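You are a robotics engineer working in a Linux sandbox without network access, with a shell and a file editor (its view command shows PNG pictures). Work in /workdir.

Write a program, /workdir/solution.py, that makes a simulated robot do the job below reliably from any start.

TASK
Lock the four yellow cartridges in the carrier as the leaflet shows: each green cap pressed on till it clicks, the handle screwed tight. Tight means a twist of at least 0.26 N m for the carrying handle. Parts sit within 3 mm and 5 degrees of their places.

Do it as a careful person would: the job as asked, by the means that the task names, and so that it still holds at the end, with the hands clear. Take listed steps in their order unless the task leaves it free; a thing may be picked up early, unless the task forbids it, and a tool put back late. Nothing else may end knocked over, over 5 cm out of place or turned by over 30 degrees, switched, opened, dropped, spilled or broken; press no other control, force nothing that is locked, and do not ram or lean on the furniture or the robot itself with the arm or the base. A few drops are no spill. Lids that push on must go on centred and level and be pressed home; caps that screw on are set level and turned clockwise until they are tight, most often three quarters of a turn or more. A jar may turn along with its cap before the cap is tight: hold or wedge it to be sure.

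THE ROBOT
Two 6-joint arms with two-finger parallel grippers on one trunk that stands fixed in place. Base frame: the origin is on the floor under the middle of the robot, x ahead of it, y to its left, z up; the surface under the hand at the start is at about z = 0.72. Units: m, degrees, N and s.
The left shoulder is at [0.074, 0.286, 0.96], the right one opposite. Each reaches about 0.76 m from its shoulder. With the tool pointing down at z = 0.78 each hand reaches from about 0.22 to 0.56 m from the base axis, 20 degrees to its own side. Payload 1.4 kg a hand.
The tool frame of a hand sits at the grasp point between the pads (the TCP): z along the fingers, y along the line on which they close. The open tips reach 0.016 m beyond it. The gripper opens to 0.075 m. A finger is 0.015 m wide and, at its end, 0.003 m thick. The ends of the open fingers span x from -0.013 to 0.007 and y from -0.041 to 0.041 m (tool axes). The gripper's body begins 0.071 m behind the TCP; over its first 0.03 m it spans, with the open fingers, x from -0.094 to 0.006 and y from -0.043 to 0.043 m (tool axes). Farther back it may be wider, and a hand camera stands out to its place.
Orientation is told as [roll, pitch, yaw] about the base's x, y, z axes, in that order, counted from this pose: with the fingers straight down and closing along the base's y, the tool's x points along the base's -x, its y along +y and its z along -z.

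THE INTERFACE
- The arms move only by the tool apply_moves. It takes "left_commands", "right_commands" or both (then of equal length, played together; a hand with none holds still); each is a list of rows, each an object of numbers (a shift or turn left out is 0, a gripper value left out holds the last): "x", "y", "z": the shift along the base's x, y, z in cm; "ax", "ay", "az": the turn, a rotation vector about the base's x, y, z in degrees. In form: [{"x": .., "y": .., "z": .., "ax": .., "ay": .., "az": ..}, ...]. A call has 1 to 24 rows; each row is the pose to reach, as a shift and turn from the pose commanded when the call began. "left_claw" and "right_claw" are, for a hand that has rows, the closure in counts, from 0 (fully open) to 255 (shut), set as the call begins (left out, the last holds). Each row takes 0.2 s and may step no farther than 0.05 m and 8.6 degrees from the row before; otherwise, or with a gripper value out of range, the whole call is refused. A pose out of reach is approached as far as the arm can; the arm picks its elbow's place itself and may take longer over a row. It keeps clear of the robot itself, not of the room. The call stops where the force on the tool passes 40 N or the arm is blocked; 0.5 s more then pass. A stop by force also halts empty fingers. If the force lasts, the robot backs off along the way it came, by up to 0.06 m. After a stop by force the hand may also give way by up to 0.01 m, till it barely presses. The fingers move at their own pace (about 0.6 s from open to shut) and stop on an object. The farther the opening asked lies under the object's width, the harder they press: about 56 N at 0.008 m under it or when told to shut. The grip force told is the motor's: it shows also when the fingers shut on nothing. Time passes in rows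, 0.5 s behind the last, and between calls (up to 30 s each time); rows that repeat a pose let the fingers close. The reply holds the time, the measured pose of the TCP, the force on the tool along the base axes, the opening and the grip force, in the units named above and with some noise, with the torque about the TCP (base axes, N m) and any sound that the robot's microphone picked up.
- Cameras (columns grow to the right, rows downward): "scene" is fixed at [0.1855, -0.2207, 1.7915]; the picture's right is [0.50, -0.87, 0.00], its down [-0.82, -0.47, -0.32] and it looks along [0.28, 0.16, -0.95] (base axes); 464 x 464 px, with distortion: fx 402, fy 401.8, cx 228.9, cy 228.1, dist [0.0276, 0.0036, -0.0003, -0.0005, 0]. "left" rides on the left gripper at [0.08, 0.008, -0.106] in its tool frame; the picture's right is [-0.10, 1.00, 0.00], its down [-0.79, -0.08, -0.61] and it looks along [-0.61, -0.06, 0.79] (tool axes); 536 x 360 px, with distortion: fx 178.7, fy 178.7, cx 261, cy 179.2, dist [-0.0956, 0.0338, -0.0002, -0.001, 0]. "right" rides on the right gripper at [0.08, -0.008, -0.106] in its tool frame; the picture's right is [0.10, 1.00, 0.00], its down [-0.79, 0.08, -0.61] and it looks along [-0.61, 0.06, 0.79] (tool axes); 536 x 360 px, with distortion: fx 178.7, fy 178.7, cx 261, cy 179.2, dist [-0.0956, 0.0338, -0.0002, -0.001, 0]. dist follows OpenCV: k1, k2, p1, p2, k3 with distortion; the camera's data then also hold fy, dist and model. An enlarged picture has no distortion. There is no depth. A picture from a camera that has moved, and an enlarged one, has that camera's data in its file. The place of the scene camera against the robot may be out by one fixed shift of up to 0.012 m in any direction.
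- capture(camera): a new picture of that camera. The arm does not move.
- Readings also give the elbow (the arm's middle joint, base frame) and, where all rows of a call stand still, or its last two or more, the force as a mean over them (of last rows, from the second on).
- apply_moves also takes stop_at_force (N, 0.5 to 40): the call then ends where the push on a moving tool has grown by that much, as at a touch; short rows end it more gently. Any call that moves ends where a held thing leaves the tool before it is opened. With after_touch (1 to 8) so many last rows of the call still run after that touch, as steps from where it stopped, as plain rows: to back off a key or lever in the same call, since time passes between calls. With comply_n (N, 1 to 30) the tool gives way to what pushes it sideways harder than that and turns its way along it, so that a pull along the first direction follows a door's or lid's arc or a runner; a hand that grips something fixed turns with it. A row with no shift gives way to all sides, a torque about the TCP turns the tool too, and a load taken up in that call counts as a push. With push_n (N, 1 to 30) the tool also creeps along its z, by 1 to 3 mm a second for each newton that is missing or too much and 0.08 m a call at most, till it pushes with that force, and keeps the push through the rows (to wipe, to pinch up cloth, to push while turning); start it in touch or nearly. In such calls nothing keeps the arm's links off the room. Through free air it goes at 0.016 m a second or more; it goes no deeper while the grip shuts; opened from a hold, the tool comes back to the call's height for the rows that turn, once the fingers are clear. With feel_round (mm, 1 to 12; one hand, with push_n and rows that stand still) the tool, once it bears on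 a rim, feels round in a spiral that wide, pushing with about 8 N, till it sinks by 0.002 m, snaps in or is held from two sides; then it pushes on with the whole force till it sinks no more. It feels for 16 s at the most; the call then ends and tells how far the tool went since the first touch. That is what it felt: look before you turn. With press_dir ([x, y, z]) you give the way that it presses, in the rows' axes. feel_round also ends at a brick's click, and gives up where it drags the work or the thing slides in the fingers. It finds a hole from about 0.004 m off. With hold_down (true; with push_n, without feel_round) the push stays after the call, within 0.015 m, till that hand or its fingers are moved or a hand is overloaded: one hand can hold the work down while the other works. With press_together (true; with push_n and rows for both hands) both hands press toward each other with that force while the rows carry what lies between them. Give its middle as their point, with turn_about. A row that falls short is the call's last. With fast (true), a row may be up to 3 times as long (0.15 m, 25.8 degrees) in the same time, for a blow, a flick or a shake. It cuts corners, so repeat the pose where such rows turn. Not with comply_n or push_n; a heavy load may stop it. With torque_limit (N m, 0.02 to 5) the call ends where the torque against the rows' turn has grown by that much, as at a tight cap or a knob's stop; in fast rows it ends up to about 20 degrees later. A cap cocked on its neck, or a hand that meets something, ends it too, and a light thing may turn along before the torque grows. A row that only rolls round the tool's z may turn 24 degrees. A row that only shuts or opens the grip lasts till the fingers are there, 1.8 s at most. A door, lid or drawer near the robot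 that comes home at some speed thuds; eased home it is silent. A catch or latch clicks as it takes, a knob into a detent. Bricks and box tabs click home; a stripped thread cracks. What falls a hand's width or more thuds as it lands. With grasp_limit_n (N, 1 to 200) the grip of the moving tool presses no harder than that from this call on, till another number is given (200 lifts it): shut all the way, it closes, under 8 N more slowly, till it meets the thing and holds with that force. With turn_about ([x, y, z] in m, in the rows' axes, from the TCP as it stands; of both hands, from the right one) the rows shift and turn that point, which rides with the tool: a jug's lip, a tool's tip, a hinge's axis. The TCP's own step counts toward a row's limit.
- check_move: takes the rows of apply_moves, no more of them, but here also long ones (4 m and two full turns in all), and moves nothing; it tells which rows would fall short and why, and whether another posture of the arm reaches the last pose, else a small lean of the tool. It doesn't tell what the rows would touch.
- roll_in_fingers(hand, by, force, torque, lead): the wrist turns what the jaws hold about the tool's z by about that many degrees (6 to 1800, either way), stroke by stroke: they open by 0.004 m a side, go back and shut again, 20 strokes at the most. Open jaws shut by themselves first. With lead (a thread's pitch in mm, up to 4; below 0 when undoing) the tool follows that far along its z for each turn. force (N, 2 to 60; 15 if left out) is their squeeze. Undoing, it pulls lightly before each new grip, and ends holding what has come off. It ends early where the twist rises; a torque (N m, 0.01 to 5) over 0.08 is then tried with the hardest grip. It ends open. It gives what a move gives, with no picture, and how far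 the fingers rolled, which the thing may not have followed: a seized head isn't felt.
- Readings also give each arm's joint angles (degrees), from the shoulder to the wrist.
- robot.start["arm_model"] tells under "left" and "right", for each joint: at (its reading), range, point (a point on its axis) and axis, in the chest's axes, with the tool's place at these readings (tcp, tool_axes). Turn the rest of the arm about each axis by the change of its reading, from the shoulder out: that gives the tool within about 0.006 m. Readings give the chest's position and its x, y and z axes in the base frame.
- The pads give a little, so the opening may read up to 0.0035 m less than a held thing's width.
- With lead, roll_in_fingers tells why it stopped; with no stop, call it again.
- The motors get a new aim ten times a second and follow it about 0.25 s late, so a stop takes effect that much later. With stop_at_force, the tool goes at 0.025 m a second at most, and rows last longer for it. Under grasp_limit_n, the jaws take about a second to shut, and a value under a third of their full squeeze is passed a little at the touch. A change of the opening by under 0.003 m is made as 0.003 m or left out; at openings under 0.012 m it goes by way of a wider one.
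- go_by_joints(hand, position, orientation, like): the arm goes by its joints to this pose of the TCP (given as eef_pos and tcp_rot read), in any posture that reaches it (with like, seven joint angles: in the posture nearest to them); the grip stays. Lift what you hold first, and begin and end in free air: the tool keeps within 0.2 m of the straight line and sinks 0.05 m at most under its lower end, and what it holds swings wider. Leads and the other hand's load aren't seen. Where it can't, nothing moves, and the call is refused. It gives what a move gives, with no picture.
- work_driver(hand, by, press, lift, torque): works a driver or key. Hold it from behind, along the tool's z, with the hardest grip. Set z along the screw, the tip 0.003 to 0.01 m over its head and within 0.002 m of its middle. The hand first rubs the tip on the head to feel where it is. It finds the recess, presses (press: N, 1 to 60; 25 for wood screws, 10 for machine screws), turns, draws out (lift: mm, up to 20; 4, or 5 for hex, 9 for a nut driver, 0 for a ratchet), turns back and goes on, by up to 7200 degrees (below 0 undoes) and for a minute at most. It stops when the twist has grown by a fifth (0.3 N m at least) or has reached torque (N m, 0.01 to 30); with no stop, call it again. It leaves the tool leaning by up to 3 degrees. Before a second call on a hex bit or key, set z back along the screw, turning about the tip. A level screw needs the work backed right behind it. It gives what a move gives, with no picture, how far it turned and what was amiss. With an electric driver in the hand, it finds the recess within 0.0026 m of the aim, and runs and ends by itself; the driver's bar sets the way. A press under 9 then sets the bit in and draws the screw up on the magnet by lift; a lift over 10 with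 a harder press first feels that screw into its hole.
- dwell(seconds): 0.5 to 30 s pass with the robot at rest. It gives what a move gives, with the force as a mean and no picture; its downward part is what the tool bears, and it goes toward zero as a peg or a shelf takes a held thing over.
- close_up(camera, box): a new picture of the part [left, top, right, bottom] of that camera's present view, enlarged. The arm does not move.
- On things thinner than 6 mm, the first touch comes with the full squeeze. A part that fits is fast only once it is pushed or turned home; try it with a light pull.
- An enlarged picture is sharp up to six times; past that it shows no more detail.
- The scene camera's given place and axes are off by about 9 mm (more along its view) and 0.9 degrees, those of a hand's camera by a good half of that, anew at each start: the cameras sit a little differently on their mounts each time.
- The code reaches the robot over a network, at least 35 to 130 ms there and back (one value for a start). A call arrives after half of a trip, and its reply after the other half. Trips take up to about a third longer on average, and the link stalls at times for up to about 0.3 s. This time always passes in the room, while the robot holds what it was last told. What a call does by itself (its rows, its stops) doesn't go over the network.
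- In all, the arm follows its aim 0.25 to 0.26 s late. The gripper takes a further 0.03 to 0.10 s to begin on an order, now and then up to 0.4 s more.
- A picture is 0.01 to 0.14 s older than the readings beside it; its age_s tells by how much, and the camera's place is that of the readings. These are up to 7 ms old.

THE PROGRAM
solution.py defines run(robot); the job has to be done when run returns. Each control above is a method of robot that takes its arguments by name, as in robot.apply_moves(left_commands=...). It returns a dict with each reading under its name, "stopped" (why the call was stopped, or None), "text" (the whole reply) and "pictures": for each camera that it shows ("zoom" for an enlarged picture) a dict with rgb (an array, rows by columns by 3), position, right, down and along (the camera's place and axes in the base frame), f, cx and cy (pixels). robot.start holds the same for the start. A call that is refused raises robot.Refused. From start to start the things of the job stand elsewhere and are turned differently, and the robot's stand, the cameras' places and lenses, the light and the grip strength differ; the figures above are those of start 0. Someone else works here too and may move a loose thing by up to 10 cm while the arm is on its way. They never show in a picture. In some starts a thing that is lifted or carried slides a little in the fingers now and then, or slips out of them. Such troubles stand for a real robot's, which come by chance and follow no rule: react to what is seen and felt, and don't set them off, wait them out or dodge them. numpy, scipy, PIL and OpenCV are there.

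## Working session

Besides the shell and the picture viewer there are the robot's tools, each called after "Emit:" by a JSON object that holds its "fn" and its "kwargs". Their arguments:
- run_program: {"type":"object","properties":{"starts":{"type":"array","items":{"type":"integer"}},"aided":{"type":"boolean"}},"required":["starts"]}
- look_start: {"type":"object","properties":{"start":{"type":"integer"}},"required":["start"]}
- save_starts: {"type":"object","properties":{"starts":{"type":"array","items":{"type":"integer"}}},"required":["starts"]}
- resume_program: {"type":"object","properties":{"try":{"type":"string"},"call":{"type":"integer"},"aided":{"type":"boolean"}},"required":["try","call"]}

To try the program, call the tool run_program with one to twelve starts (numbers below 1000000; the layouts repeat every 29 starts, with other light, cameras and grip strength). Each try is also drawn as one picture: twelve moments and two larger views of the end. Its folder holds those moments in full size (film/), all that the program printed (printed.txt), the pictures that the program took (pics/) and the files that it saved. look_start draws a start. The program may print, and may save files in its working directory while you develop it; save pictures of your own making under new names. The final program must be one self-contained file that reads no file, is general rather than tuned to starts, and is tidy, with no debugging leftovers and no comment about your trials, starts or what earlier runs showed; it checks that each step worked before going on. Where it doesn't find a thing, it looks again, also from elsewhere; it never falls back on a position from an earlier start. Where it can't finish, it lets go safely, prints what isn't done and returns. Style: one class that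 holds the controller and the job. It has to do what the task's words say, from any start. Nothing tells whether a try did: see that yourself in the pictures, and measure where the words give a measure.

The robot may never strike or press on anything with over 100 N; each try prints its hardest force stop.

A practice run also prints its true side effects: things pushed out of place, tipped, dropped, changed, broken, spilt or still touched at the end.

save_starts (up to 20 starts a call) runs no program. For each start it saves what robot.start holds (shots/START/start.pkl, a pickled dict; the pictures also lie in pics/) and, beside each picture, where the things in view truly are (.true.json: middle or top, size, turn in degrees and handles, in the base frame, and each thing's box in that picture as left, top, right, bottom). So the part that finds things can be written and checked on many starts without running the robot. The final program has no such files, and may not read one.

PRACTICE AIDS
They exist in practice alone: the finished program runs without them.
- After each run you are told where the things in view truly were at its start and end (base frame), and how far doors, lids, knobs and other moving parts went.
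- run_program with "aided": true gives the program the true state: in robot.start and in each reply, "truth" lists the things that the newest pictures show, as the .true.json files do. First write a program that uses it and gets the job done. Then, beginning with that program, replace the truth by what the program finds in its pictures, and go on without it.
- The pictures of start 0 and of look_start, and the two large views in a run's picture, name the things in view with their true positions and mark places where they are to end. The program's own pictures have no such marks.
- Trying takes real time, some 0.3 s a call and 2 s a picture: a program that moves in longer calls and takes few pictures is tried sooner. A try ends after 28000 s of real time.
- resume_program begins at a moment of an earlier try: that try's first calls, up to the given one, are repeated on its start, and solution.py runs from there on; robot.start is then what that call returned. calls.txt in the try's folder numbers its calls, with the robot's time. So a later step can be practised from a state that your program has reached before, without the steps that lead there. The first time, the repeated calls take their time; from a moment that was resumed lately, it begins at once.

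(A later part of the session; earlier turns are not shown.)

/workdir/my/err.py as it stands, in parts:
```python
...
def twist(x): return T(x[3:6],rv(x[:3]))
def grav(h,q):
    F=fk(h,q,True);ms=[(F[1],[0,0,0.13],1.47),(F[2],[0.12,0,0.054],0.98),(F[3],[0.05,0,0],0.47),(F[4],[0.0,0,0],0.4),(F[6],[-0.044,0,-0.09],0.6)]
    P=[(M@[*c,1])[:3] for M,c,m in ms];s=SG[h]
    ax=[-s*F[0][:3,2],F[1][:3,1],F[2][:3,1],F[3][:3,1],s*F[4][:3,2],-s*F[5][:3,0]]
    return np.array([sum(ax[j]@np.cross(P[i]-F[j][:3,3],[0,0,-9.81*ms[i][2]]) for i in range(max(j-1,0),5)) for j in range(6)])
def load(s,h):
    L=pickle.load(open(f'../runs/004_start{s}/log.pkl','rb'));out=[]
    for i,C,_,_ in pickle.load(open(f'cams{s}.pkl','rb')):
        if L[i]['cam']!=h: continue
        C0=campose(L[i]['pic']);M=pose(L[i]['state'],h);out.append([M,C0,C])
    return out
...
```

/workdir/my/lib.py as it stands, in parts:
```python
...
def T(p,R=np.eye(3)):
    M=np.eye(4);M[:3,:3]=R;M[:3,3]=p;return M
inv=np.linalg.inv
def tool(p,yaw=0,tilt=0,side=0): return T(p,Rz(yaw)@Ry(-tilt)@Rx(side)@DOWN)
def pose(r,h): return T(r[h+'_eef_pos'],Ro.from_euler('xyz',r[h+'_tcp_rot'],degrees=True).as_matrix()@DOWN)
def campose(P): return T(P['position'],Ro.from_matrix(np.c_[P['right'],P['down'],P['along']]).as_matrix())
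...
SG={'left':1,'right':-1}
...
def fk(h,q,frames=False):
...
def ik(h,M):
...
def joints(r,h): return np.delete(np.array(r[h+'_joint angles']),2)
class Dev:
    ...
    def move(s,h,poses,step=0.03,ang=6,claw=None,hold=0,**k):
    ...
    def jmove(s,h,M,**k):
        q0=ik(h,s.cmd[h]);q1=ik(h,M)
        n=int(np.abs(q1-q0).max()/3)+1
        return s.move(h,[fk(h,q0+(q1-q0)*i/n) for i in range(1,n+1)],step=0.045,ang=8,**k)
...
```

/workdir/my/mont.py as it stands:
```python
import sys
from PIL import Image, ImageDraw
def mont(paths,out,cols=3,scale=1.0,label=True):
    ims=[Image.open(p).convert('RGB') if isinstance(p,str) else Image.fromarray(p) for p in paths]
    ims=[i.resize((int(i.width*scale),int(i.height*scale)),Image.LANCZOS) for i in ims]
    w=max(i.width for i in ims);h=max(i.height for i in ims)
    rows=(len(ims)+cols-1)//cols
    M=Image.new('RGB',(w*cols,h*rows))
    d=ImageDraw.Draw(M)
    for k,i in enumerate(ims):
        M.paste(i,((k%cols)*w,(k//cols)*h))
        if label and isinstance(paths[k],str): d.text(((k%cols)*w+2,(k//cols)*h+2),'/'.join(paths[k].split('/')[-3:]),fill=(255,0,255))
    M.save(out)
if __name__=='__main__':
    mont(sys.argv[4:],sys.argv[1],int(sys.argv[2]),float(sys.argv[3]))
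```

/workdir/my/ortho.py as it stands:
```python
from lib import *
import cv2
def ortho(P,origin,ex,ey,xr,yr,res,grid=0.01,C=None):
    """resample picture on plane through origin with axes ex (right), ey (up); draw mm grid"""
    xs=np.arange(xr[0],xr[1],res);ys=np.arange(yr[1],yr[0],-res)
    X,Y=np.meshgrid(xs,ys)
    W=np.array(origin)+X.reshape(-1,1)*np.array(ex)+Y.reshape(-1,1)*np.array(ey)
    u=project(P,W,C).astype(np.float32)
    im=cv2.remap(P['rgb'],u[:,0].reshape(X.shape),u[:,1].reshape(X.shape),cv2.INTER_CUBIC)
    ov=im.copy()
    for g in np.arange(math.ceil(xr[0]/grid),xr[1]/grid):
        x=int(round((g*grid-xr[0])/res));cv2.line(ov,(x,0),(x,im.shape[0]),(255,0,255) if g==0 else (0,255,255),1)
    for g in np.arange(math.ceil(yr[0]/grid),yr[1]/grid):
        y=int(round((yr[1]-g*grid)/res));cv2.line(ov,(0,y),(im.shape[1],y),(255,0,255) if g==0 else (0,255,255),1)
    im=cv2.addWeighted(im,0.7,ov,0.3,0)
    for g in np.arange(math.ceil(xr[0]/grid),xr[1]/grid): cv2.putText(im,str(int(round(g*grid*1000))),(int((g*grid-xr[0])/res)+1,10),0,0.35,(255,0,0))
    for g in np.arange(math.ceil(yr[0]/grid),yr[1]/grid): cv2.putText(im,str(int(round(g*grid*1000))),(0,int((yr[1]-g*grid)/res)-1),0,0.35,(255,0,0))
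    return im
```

```bash
cd /workdir/my; cat > err2.py <<'E'
from err import *
for s in (5,8):
    for h in SG:
        d=load(s,h);A=np.array([inv(M)@C0 for M,C0,C in d]);K=T(A[:,:3,3].mean(0),Ro.from_matrix(A[:,:3,:3]).mean().as_matrix())
        Q=[ik(h,C0@inv(K)) for M,C0,C in d];G=[grav(h,q) for q in Q]
        U=np.array([.01745,.01745,.01745,.001,.001,.001])
        print(s,h)
        for use in ('','j','jg'):
            def res(x):
                r=[]
                for q,g,(M,C0,C) in zip(Q,G,d):
                    B=T([0.06,0.3*SG[h],0.92]);qq=q+('j' in use)*x[:6]+('g' in use)*x[12:18]*g
                    E=inv(B@twist(x[18:24]*U)@inv(B)@fk(h,qq)@K@twist(x[6:12]*U))@C
                    r+=[*(np.degrees(Ro.from_matrix(E[:3,:3]).as_rotvec())*10),*(E[:3,3]*2000)]
                return np.r_[r,x/np.r_[[1.5]*6,[.5]*3,[5]*3,[.3]*6,[3]*3,[20]*3]]
            o=least_squares(res,np.zeros(24),loss='soft_l1');r=o.fun[:-24].reshape(-1,6);x=np.round(o.x,2)
            print('  ',use.ljust(3),'rms',np.round(r[:,:3].std(0)/10,2),np.round(r[:,3:].std(0)/2,2),'j',x[:6],'cam',x[6:12],'g',x[13:17],'base',x[18:])
E
python3 err2.py
```

```text
5 left
       rms [0.63 0.27 0.62] [3.56 2.61 2.76] j [0. 0. 0. 0. 0. 0.] cam [-0.48  0.12 -1.31 -1.69  2.38 -0.71] g [ 0. -0.  0.  0.] base [ -0.72  -3.33   0.16   6.63  -7.86 -22.31]
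   j   rms [0.1  0.12 0.11] [0.44 0.37 0.39] j [ 0.02  0.88  0.21 -3.26  0.66  0.88] cam [-0.41 -0.49 -0.65  0.73 -3.21  4.42] g [-0. -0. -0.  0.] base [ -0.14  -1.34  -0.06 -12.16  -0.06  -2.83]
   jg  rms [0.06 0.1  0.08] [0.41 0.3  0.37] j [ 0.01  0.6   0.25 -3.38  0.67  0.88] cam [-0.43 -0.5  -0.67  0.77 -3.61  4.83] g [0.05 0.03 0.2  0.67] base [ -0.23  -1.5   -0.05 -11.57  -0.5   -2.18]
5 right
       rms [0.64 0.3  0.4 ] [1.66 1.09 1.52] j [0. 0. 0. 0. 0. 0.] cam [ 0.39 -1.21  0.69  1.9   2.51  7.29] g [-0.  0. -0. -0.] base [-1.17  0.11 -0.01 -0.47 -5.02  0.52]
   j   rms [0.08 0.11 0.13] [0.65 0.42 0.57] j [ 0.12  0.06 -1.08  2.05  1.72  1.36] cam [ 0.09 -0.07  0.1  -0.56  2.76  6.74] g [-0. -0. -0. -0.] base [ 0.02 -0.39  0.47  4.89  0.35 -8.66]
   jg  rms [0.07 0.09 0.09] [0.62 0.37 0.4 ] j [ 0.12 -0.27 -1.01  1.88  1.72  1.37] cam [ 0.05 -0.07  0.11 -0.67  2.39  7.07] g [0.05 0.03 0.28 0.92] base [ 0.11 -0.5   0.48  5.65  0.86 -8.  ]
8 left
       rms [0.65 0.46 0.61] [1.73 1.9  1.44] j [0. 0. 0. 0. 0. 0.] cam [-0.15 -0.41  2.14  3.07  1.21 -3.47] g [ 0.  0.  0. -0.] base [ 1.56 -0.3  -0.1   0.61  3.41 -0.46]
   j   rms [0.07 0.14 0.12] [0.44 0.47 0.5 ] j [ 0.11  0.19  0.04  0.96  2.32 -1.8 ] cam [-0.62  0.05  0.25 -1.01  1.72 -3.85] g [ 0.  0. -0. -0.] base [-0.13 -0.61 -0.46  3.29 -4.05 -5.44]
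   jg  rms [0.07 0.11 0.09] [0.41 0.47 0.38] j [ 0.11  0.03 -0.15  0.75  2.26 -1.79] cam [-0.6   0.07  0.28 -1.01  1.4  -3.36] g [0.03 0.08 0.31 0.78] base [-0.21 -0.79 -0.45  3.86 -4.26 -4.66]
8 right
       rms [0.79 0.48 1.01] [3.51 3.07 3.42] j [0. 0. 0. 0. 0. 0.] cam [-0.29 -1.53  0.73  6.69  2.25 -0.43] g [-0.  0.  0.  0.] base [ -2.54   2.09   0.42  -3.   -13.98   9.2 ]
   j   rms [0.06 0.11 0.17] [0.52 0.64 0.46] j [ 0.14 -0.18  0.22  3.49  1.98  1.45] cam [-0.51 -0.22 -0.09  3.4   2.56 -2.72] g [-0.  0. -0.  0.] base [-0.06 -0.25  0.58 14.62  0.92 -6.32]
   jg  rms [0.06 0.09 0.14] [0.54 0.63 0.42] j [ 0.15 -0.3  -0.43  3.31  1.94  1.46] cam [-0.5  -0.23 -0.09  3.38  2.38 -2.53] g [0.02 0.17 0.19 0.52] base [-0.01 -0.38  0.59 15.21  1.06 -5.68]
```

```bash
cd /workdir
cat > solution.py <<'E'
import sys; sys.path.insert(0,'/workdir/my')
from lib import *
def run(robot):
    D=Dev(robot)
    for h in SG:
        M=D.cmd[h];D.jmove(h,tool(M[:3,3]*[1,1,0]+[0,0,1.06],0,20));D.jmove(h,tool([0.26,0.33*SG[h],1.08],0,25))
    h='left';M0=tool([0.47,0.0,1.02],-30,32);D.jmove(h,M0)
    def e(M=M0): return np.round((pose(D.last,h)-M)[:3,3]*1000,1)
    print('arrive',e())
    for i in range(4): D.last=robot.dwell(seconds=0.5);print('dwell',e())
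    for ax in range(3):
        out=[]
        for d in (1,2,3,4,3,2,1,0,-1,0):
            M=M0.copy();M[ax,3]+=d/1000;D.move(h,M);out.append(e())
        print('axis',ax);print(np.array(out).T)
    rng=np.random.default_rng(0)
    for k in range(5):
        G=M0.copy();G[:3,3]+=rng.normal(0,0.01,3);D.move(h,G,hold=1);out=[e(G)]
        for i in range(4):
            C=D.cmd[h].copy();C[:3,3]-=e(G)/1000*0.8;D.move(h,C);out.append(e(G))
        print('servo',*out)
    for k in range(5):
        G=M0.copy();G[:3,3]+=rng.normal(0,0.01,3);out=[]
        for rep in range(2):
            d=np.array([1,1,1.,1,1,1])*(1 if rep else -1);q=ik(h,G)
            D.move(h,[fk(h,q+d*a) for a in (1,1,-0.7,-0.7,0.45,0.45,-0.3,-0.3,0.15,0.15,0)]);out.append(e(G))
        print('dither',*out)
    M=pose(D.last,h)
    for i in range(3):
        P=robot.capture(camera=h)['pictures'][h];D.last=robot.dwell(seconds=0.5);print((inv(pose(D.last,h))@campose(P))[:3,3]*1000,joints(D.last,h)-ik(h,pose(D.last,h)))
E
```

```text
(no output)
```

Emit:
{"fn": "run_program", "kwargs": {"starts": [11], "aided": true}}

```text
start 11: the program ran to its end; ended at 101 s after 80 calls; force stops 0; side effects: none; picture: runs/006_start11/film.png
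truly, at the start (base frame, m): yellow gas cartridge middle [0.449, 0.163, 0.83], turned 25.0 degrees; yellow gas cartridge middle [0.544, 0.288, 0.83], turned -171.0 degrees; yellow gas cartridge middle [0.312, 0.172, 0.83], turned -95.0 degrees; yellow gas cartridge middle [0.345, 0.29, 0.83], turned -70.0 degrees; yoke plate middle [0.485, -0.365, 0.76], turned -90.0 degrees; carrying handle middle [0.457, -0.224, 0.748], turned -102.0 degrees; green stem cap middle [0.594, 0.017, 0.744], turned 120.0 degrees; green stem cap middle [0.436, -0.161, 0.744], turned 6.0 degrees; green stem cap middle [0.526, 0.085, 0.744], turned 18.0 degrees; green stem cap middle [0.542, -0.205, 0.744], turned -158.0 degrees; carrier base middle [0.455, -0.03, 0.843], turned -90.0 degrees; cartridge board middle [0.435, -0.03, 0.733], turned -90.0 degrees
truly, at the end (base frame, m): yellow gas cartridge middle [0.449, 0.163, 0.83], turned 25.0 degrees; yellow gas cartridge middle [0.544, 0.288, 0.83], turned -171.0 degrees; yellow gas cartridge middle [0.312, 0.172, 0.83], turned -95.0 degrees; yellow gas cartridge middle [0.345, 0.29, 0.83], turned -70.0 degrees; yoke plate middle [0.485, -0.365, 0.76], turned -90.0 degrees; carrying handle middle [0.457, -0.224, 0.748], turned -102.0 degrees; green stem cap middle [0.594, 0.017, 0.744], turned 120.0 degrees; green stem cap middle [0.436, -0.161, 0.744], turned 6.0 degrees; green stem cap middle [0.526, 0.085, 0.744], turned 18.0 degrees; green stem cap middle [0.542, -0.205, 0.744], turned -158.0 degrees; carrier base middle [0.455, -0.03, 0.843], turned -90.0 degrees; cartridge board middle [0.435, -0.03, 0.733], turned -90.0 degrees; carrier leaflet middle [0.738, -0.223, 0.853], turned -88.0 degrees
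d pan, tilt': [0.1, 58.4]}
   !! {'head pan, tilt': [0.1, 58.4]}
   !! {'head pan, tilt': [0.1, 58.4]}
axis 2
[[ 0.1  0.5  0.7  0.2  0.5 -0.6 -0.6 -0.7 -0.6 -0.4]
 [ 0.2 -0.1 -0.  -0.2  1.6  1.   1.   0.2  0.2  0.5]
 [-0.3  2.5  3.8  6.   2.6 -0.9 -1.  -0.6 -3.  -3. ]]
   !! {'head pan, tilt': [0.1, 58.4]}
   !! {'head pan, tilt': [0.1, 58.4]}
   !! {'head pan, tilt': [0.1, 58.4]}
   !! {'head pan, tilt': [0.1, 58.4]}
   !! {'head pan, tilt': [0.1, 58.4]}
servo [-0.2  1.   1.4] [-0.8 -0.2 -0.1] [ 0.4 -0.4  0.2] [ 0.4 -0.4  0.3] [ 0.  -0.4 -0.1]
   !! {'head pan, tilt': [0.1, 58.4]}
   !! {'head pan, tilt': [0.1, 58.4]}
   !! {'head pan, tilt': [0.1, 58.4]}
   !! {'head pan, tilt': [0.1, 58.4]}
   !! {'head pan, tilt': [0.1, 58.4]}
servo [0.3 1.1 2.1] [-0.  -0.   0.9] [ 0.2  0.3 -0.5] [ 0.1  0.3 -0.6] [ 0.1 -0.7 -0.3]
   !! {'head pan, tilt': [0.1, 58.4]}
   !! {'head pan, tilt': [0.1, 58.4]}
   !! {'head pan, tilt': [0.1, 58.4]}
   !! {'head pan, tilt': [0.1, 58.4]}
   !! {'head pan, tilt': [0.1, 58.4]}
servo [-0.5  0.  -2.8] [ 1.  -0.4  1. ] [-0.3  0.4 -0.7] [-0.6  0.1 -1. ] [ 0.2 -0.1  2. ]
   !! {'head pan, tilt': [0.1, 58.4]}
   !! {'head pan, tilt': [0.1, 58.4]}
   !! {'head pan, tilt': [0.1, 58.4]}
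   !! {'head pan, tilt': [0.1, 58.4]}
   !! {'head pan, tilt': [0.1, 58.4]}
servo [ 1.9  0.2 -3.9] [ 1.4  0.3 -0.9] [ 0.7 -0.5 -0.4] [-1.2  0.7  0.5] [-1.2  0.6  0.4]
   !! {'head pan, tilt': [0.1, 58.4]}
   !! {'head pan, tilt': [0.1, 58.4]}
   !! {'head pan, tilt': [0.1, 58.4]}
   !! {'head pan, tilt': [0.1, 58.4]}
   !! {'head pan, tilt': [0.1, 58.4]}
servo [ 1.2  1.3 -4.2] [-0.6 -0.4 -1.9] [ 0.2 -0.5  1.9] [ 0.3 -0.5  2. ] [-0.   1.2 -0.6]
   !! {'head pan, tilt': [0.1, 58.4]}
   !! {'head pan, tilt': [0.1, 58.4]}
dither [ 2.   0.1 -0.3] [ 0.  -1.6  1.9]
   !! {'head pan, tilt': [0.1, 58.4]}
   !! {'head pan, tilt': [0.1, 58.4]}
dither [ 0.7 -0.3 -3.1] [ 0.1 -1.5  0.6]
   !! {'head pan, tilt': [0.1, 58.4]}
   !! {'head pan, tilt': [0.1, 58.4]}
dither [ 0.3  0.2 -2.2] [0.7 1.5 1.8]
   !! {'head pan, tilt': [0.1, 58.4]}
   !! {'head pan, tilt': [0.1, 58.4]}
dither [-0.3 -0.9 -2. ] [-0.7  0.3 -0.3]
   !! {'head pan, tilt': [0.1, 58.4]}
   !! {'head pan, tilt': [0.1, 58.4]}
dither [ 0.4  1.5 -0.7] [-0.3 -0.  -1.6]
[  79.4298    7.9735 -106.4185] [ 0.0291  0.0075  0.0876 -0.0492 -0.0375 -0.002 ]
[  79.4298    7.9735 -106.4185] [ 0.0291  0.0075  0.0876 -0.0492 -0.0375 -0.002 ]
[  79.4298    7.9735 -106.4185] [ 0.0291  0.0075  0.0876 -0.0492 -0.0375 -0.002 ]
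```

```bash
cd /workdir; cat $(ls -d runs/*start11 | tail -1)/printed.txt | head -19
```

```text
   !! {'head pan, tilt': [0.1, 58.4]}
   !! {'head pan, tilt': [0.1, 58.4]}
   !! {'head pan, tilt': [0.1, 58.4]}
   !! {'head pan, tilt': [0.1, 58.4]}
   !! {'head pan, tilt': [0.1, 58.4]}
arrive [-0.1  1.7 -1.5]
dwell [-0.1  1.8 -1.4]
dwell [-0.1  1.7 -1.4]
dwell [-0.1  1.7 -1.3]
dwell [-0.1  1.7 -1.3]
   !! {'head pan, tilt': [0.1, 58.4]}
   !! {'head pan, tilt': [0.1, 58.4]}
   !! {'head pan, tilt': [0.1, 58.4]}
   !! {'head pan, tilt': [0.1, 58.4]}
   !! {'head pan, tilt': [0.1, 58.4]}
   !! {'head pan, tilt': [0.1, 58.4]}
   !! {'head pan, tilt': [0.1, 58.4]}
   !! {'head pan, tilt': [0.1, 58.4]}
   !! {'head pan, tilt': [0.1, 58.4]}
```

```bash
cd /workdir; ls; ls my runs; cat my/lib.py
```

```text
my
pics
runs
shots
solution.py
start0
my:
__pycache__
a.png
b.png
ba.py
c.png
cams.py
cams5.pkl
cams8.pkl
dim.json
dim2.json
dims.py
err.py
err2.py
kin0.py
lib.py
mont.py
ortho.py
sfm.py
vis.py

runs:
002_start0
003_start0
004_start5
004_start8
005_start7
005_start8
005_start9
006_start11
import numpy as np, pickle, json, math
from scipy.spatial.transform import Rotation as Ro
np.set_printoptions(precision=4,suppress=True,linewidth=170)
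DOWN=np.diag([-1.,1,-1])
def rv(v): return Ro.from_rotvec(v).as_matrix()
def Rx(d): return rv([math.radians(d),0,0])
def Ry(d): return rv([0,math.radians(d),0])
def Rz(d): return rv([0,0,math.radians(d)])
def T(p,R=np.eye(3)):
    M=np.eye(4);M[:3,:3]=R;M[:3,3]=p;return M
inv=np.linalg.inv
def tool(p,yaw=0,tilt=0,side=0): return T(p,Rz(yaw)@Ry(-tilt)@Rx(side)@DOWN)
def pose(r,h): return T(r[h+'_eef_pos'],Ro.from_euler('xyz',r[h+'_tcp_rot'],degrees=True).as_matrix()@DOWN)
def campose(P): return T(P['position'],Ro.from_matrix(np.c_[P['right'],P['down'],P['along']]).as_matrix())
Z0=np.array([[0,0,1.],[0,1,0],[-1,0,0]])
SG={'left':1,'right':-1}
LO=np.array([-148,-88,2,-88,2,-118.]);HI=np.array([173,118,175,88,178,118.])
def fk(h,q,frames=False):
    s=SG[h]
    F=[T([0.06,0.3*s,0.96],Rz(-s*q[0]))]
    F.append(F[-1]@T([0.02,0,0],Ry(q[1])))
    F.append(F[-1]@T([0,0,0.264],Ry(q[2]-90)))
    F.append(F[-1]@T([0.245,0,0.06],Ry(q[3])))
    F.append(F[-1]@T([0.074,0,0],Rz(s*(q[4]-90))))
    F.append(F[-1]@T([0,0,0],Rx(-s*q[5])))
    F.append(F[-1]@T([0.1663,0,-0.044],Z0))
    return F if frames else F[-1]
def ik(h,M):
    s=SG[h];R=M[:3,:3]
    W=M[:3,3]-0.1663*R[:,2]-0.044*R[:,0]-[0.06,0.3*s,0.96]
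    a=math.atan2(W[1],W[0]);A=rv([0,0,-a])@R@Z0.T
    d=A[:,0];j5=math.asin(np.clip(d[1],-1,1));p=math.atan2(-d[2],d[0])
    B=rv([0,0,-j5])@rv([0,-p,0])@A;j6=math.atan2(B[2,1],B[1,1])
    r=math.hypot(W[0],W[1])-0.02-0.074*math.cos(p);z=W[2]+0.074*math.sin(p)
    L1=0.264;L2=math.hypot(0.245,0.06);D=math.hypot(r,z)
    c=(L1*L1+D*D-L2*L2)/(2*L1*D)
    if abs(c)>1: return None
    q2=math.atan2(r,z)-math.acos(c)
    f=math.atan2(-(z-L1*math.cos(q2)),r-L1*math.sin(q2))+math.atan2(0.06,0.245)
    q=np.degrees([-s*a,q2,f-q2+math.pi/2,p-f,math.pi/2+s*j5,-s*j6])
    return q
def ok(q,m=2): return q is not None and np.all(q>LO+m) and np.all(q<HI-m)
def joints(r,h): return np.delete(np.array(r[h+'_joint angles']),2)
class Dev:
    def __init__(s,robot):
        s.r=robot;s.last=robot.start;s.log=[]
        s.cmd={h:pose(s.last,h) for h in SG}
    def rows(s,h,poses,step=0.03,ang=6):
        out=[];A=s.cmd[h];C=A
        for B in poses:
            w=Ro.from_matrix(B[:3,:3]@A[:3,:3].T).as_rotvec()
            n=max(1,math.ceil(np.linalg.norm(B[:3,3]-A[:3,3])/step),math.ceil(np.degrees(np.linalg.norm(w))/ang))
            for i in range(1,n+1): out.append(T(A[:3,3]+(B[:3,3]-A[:3,3])*i/n,rv(w*i/n)@A[:3,:3]))
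            A=B
        return out
    def rel(s,h,B):
        C=s.cmd[h];d=(B[:3,3]-C[:3,3])*100;w=np.degrees(Ro.from_matrix(B[:3,:3]@C[:3,:3].T).as_rotvec())
        return dict(zip(['x','y','z','ax','ay','az'],map(float,[*d,*w])))
    def move(s,h,poses,step=0.03,ang=6,claw=None,hold=0,**k):
        if isinstance(poses,np.ndarray) and poses.ndim==2: poses=[poses]
        P=s.rows(h,poses,step,ang);P+=[P[-1]]*hold
        while P:
            part,P=P[:24],P[24:]
            a={h+'_commands':[s.rel(h,B) for B in part]}
            if claw is not None:a[h+'_claw']=int(claw)
            s.last=s.r.apply_moves(**a,**k)
            s.cmd[h]=part[-1]
            extra={k:v for k,v in s.last.items() if not k.startswith(('left_','right_','chest','text','pictures','time','truth','left joints','right joints')) and v is not None}
            if extra: print('   !!',extra)
            if s.last['stopped']:
                s.cmd[h]=pose(s.last,h);break
        return s.last
    def grip(s,h,claw,n=4,**k): return s.move(h,s.cmd[h],claw=claw,hold=n,**k)
    def goj(s,h,M):
        e=Ro.from_matrix(M[:3,:3]@DOWN).as_euler('xyz',degrees=True)
        s.last=s.r.go_by_joints(hand=h,position=[float(x) for x in M[:3,3]],orientation=[float(x) for x in e]);s.cmd[h]=M
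    def jmove(s,h,M,**k):
        q0=ik(h,s.cmd[h]);q1=ik(h,M)
        n=int(np.abs(q1-q0).max()/3)+1
        return s.move(h,[fk(h,q0+(q1-q0)*i/n) for i in range(1,n+1)],step=0.045,ang=8,**k)
    def shot(s,cam,box=None,tag=''):
        r=s.r.capture(camera=cam) if box is None else s.r.close_up(camera=cam,box=[int(b) for b in box])
        P=r['pictures'][cam if box is None else 'zoom']
        s.log.append(dict(cam=cam,box=box,tag=tag,pic=P,state={k:v for k,v in s.last.items() if k not in('pictures','text','truth')},truth=r.get('truth'),cmd=dict(s.cmd)))
        return r
    def save(s): pickle.dump(s.log,open('log.pkl','wb'))
    def show(s,h,tag=''):
        M=pose(s.last,h);C=s.cmd[h]
        print(tag,'t',s.last['time'],'p',M[:3,3],'err',(M[:3,3]-C[:3,3])*1000,np.round(np.degrees(Ro.from_matrix(M[:3,:3]@C[:3,:3].T).as_rotvec()),1),'F',s.last.get(h+'_mean force',s.last[h+'_ft_force']),'T',s.last[h+'_wrist_torque'],'w',s.last[h+'_width'],s.last[h+'_grasp_force'])
CAM={'left':T([0.08,0.008,-0.106],Ro.from_matrix(np.c_[[-.1,.995,0],[-.787,-.079,-.612],[-.609,-.06,.791]]).as_matrix()),
     'right':T([0.08,-0.008,-0.106],Ro.from_matrix(np.c_[[.1,.995,0],[-.787,.079,-.612],[-.609,.06,.791]]).as_matrix())}
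def project(P,X,C=None):
    import cv2
    C=campose(P) if C is None else C
    Y=(np.atleast_2d(X)-C[:3,3])@C[:3,:3]
    x=Y[:,0]/Y[:,2];y=Y[:,1]/Y[:,2]
    if P.get('dist') is not None:
        k1,k2,p1,p2,k3=P['dist'];r2=x*x+y*y;g=1+k1*r2+k2*r2*r2+k3*r2**3
        x,y=x*g+2*p1*x*y+p2*(r2+2*x*x),y*g+p1*(r2+2*y*y)+2*p2*x*y
    return np.c_[P['cx']+P['f']*x,P['cy']+P.get('fy',P['f'])*y]
```

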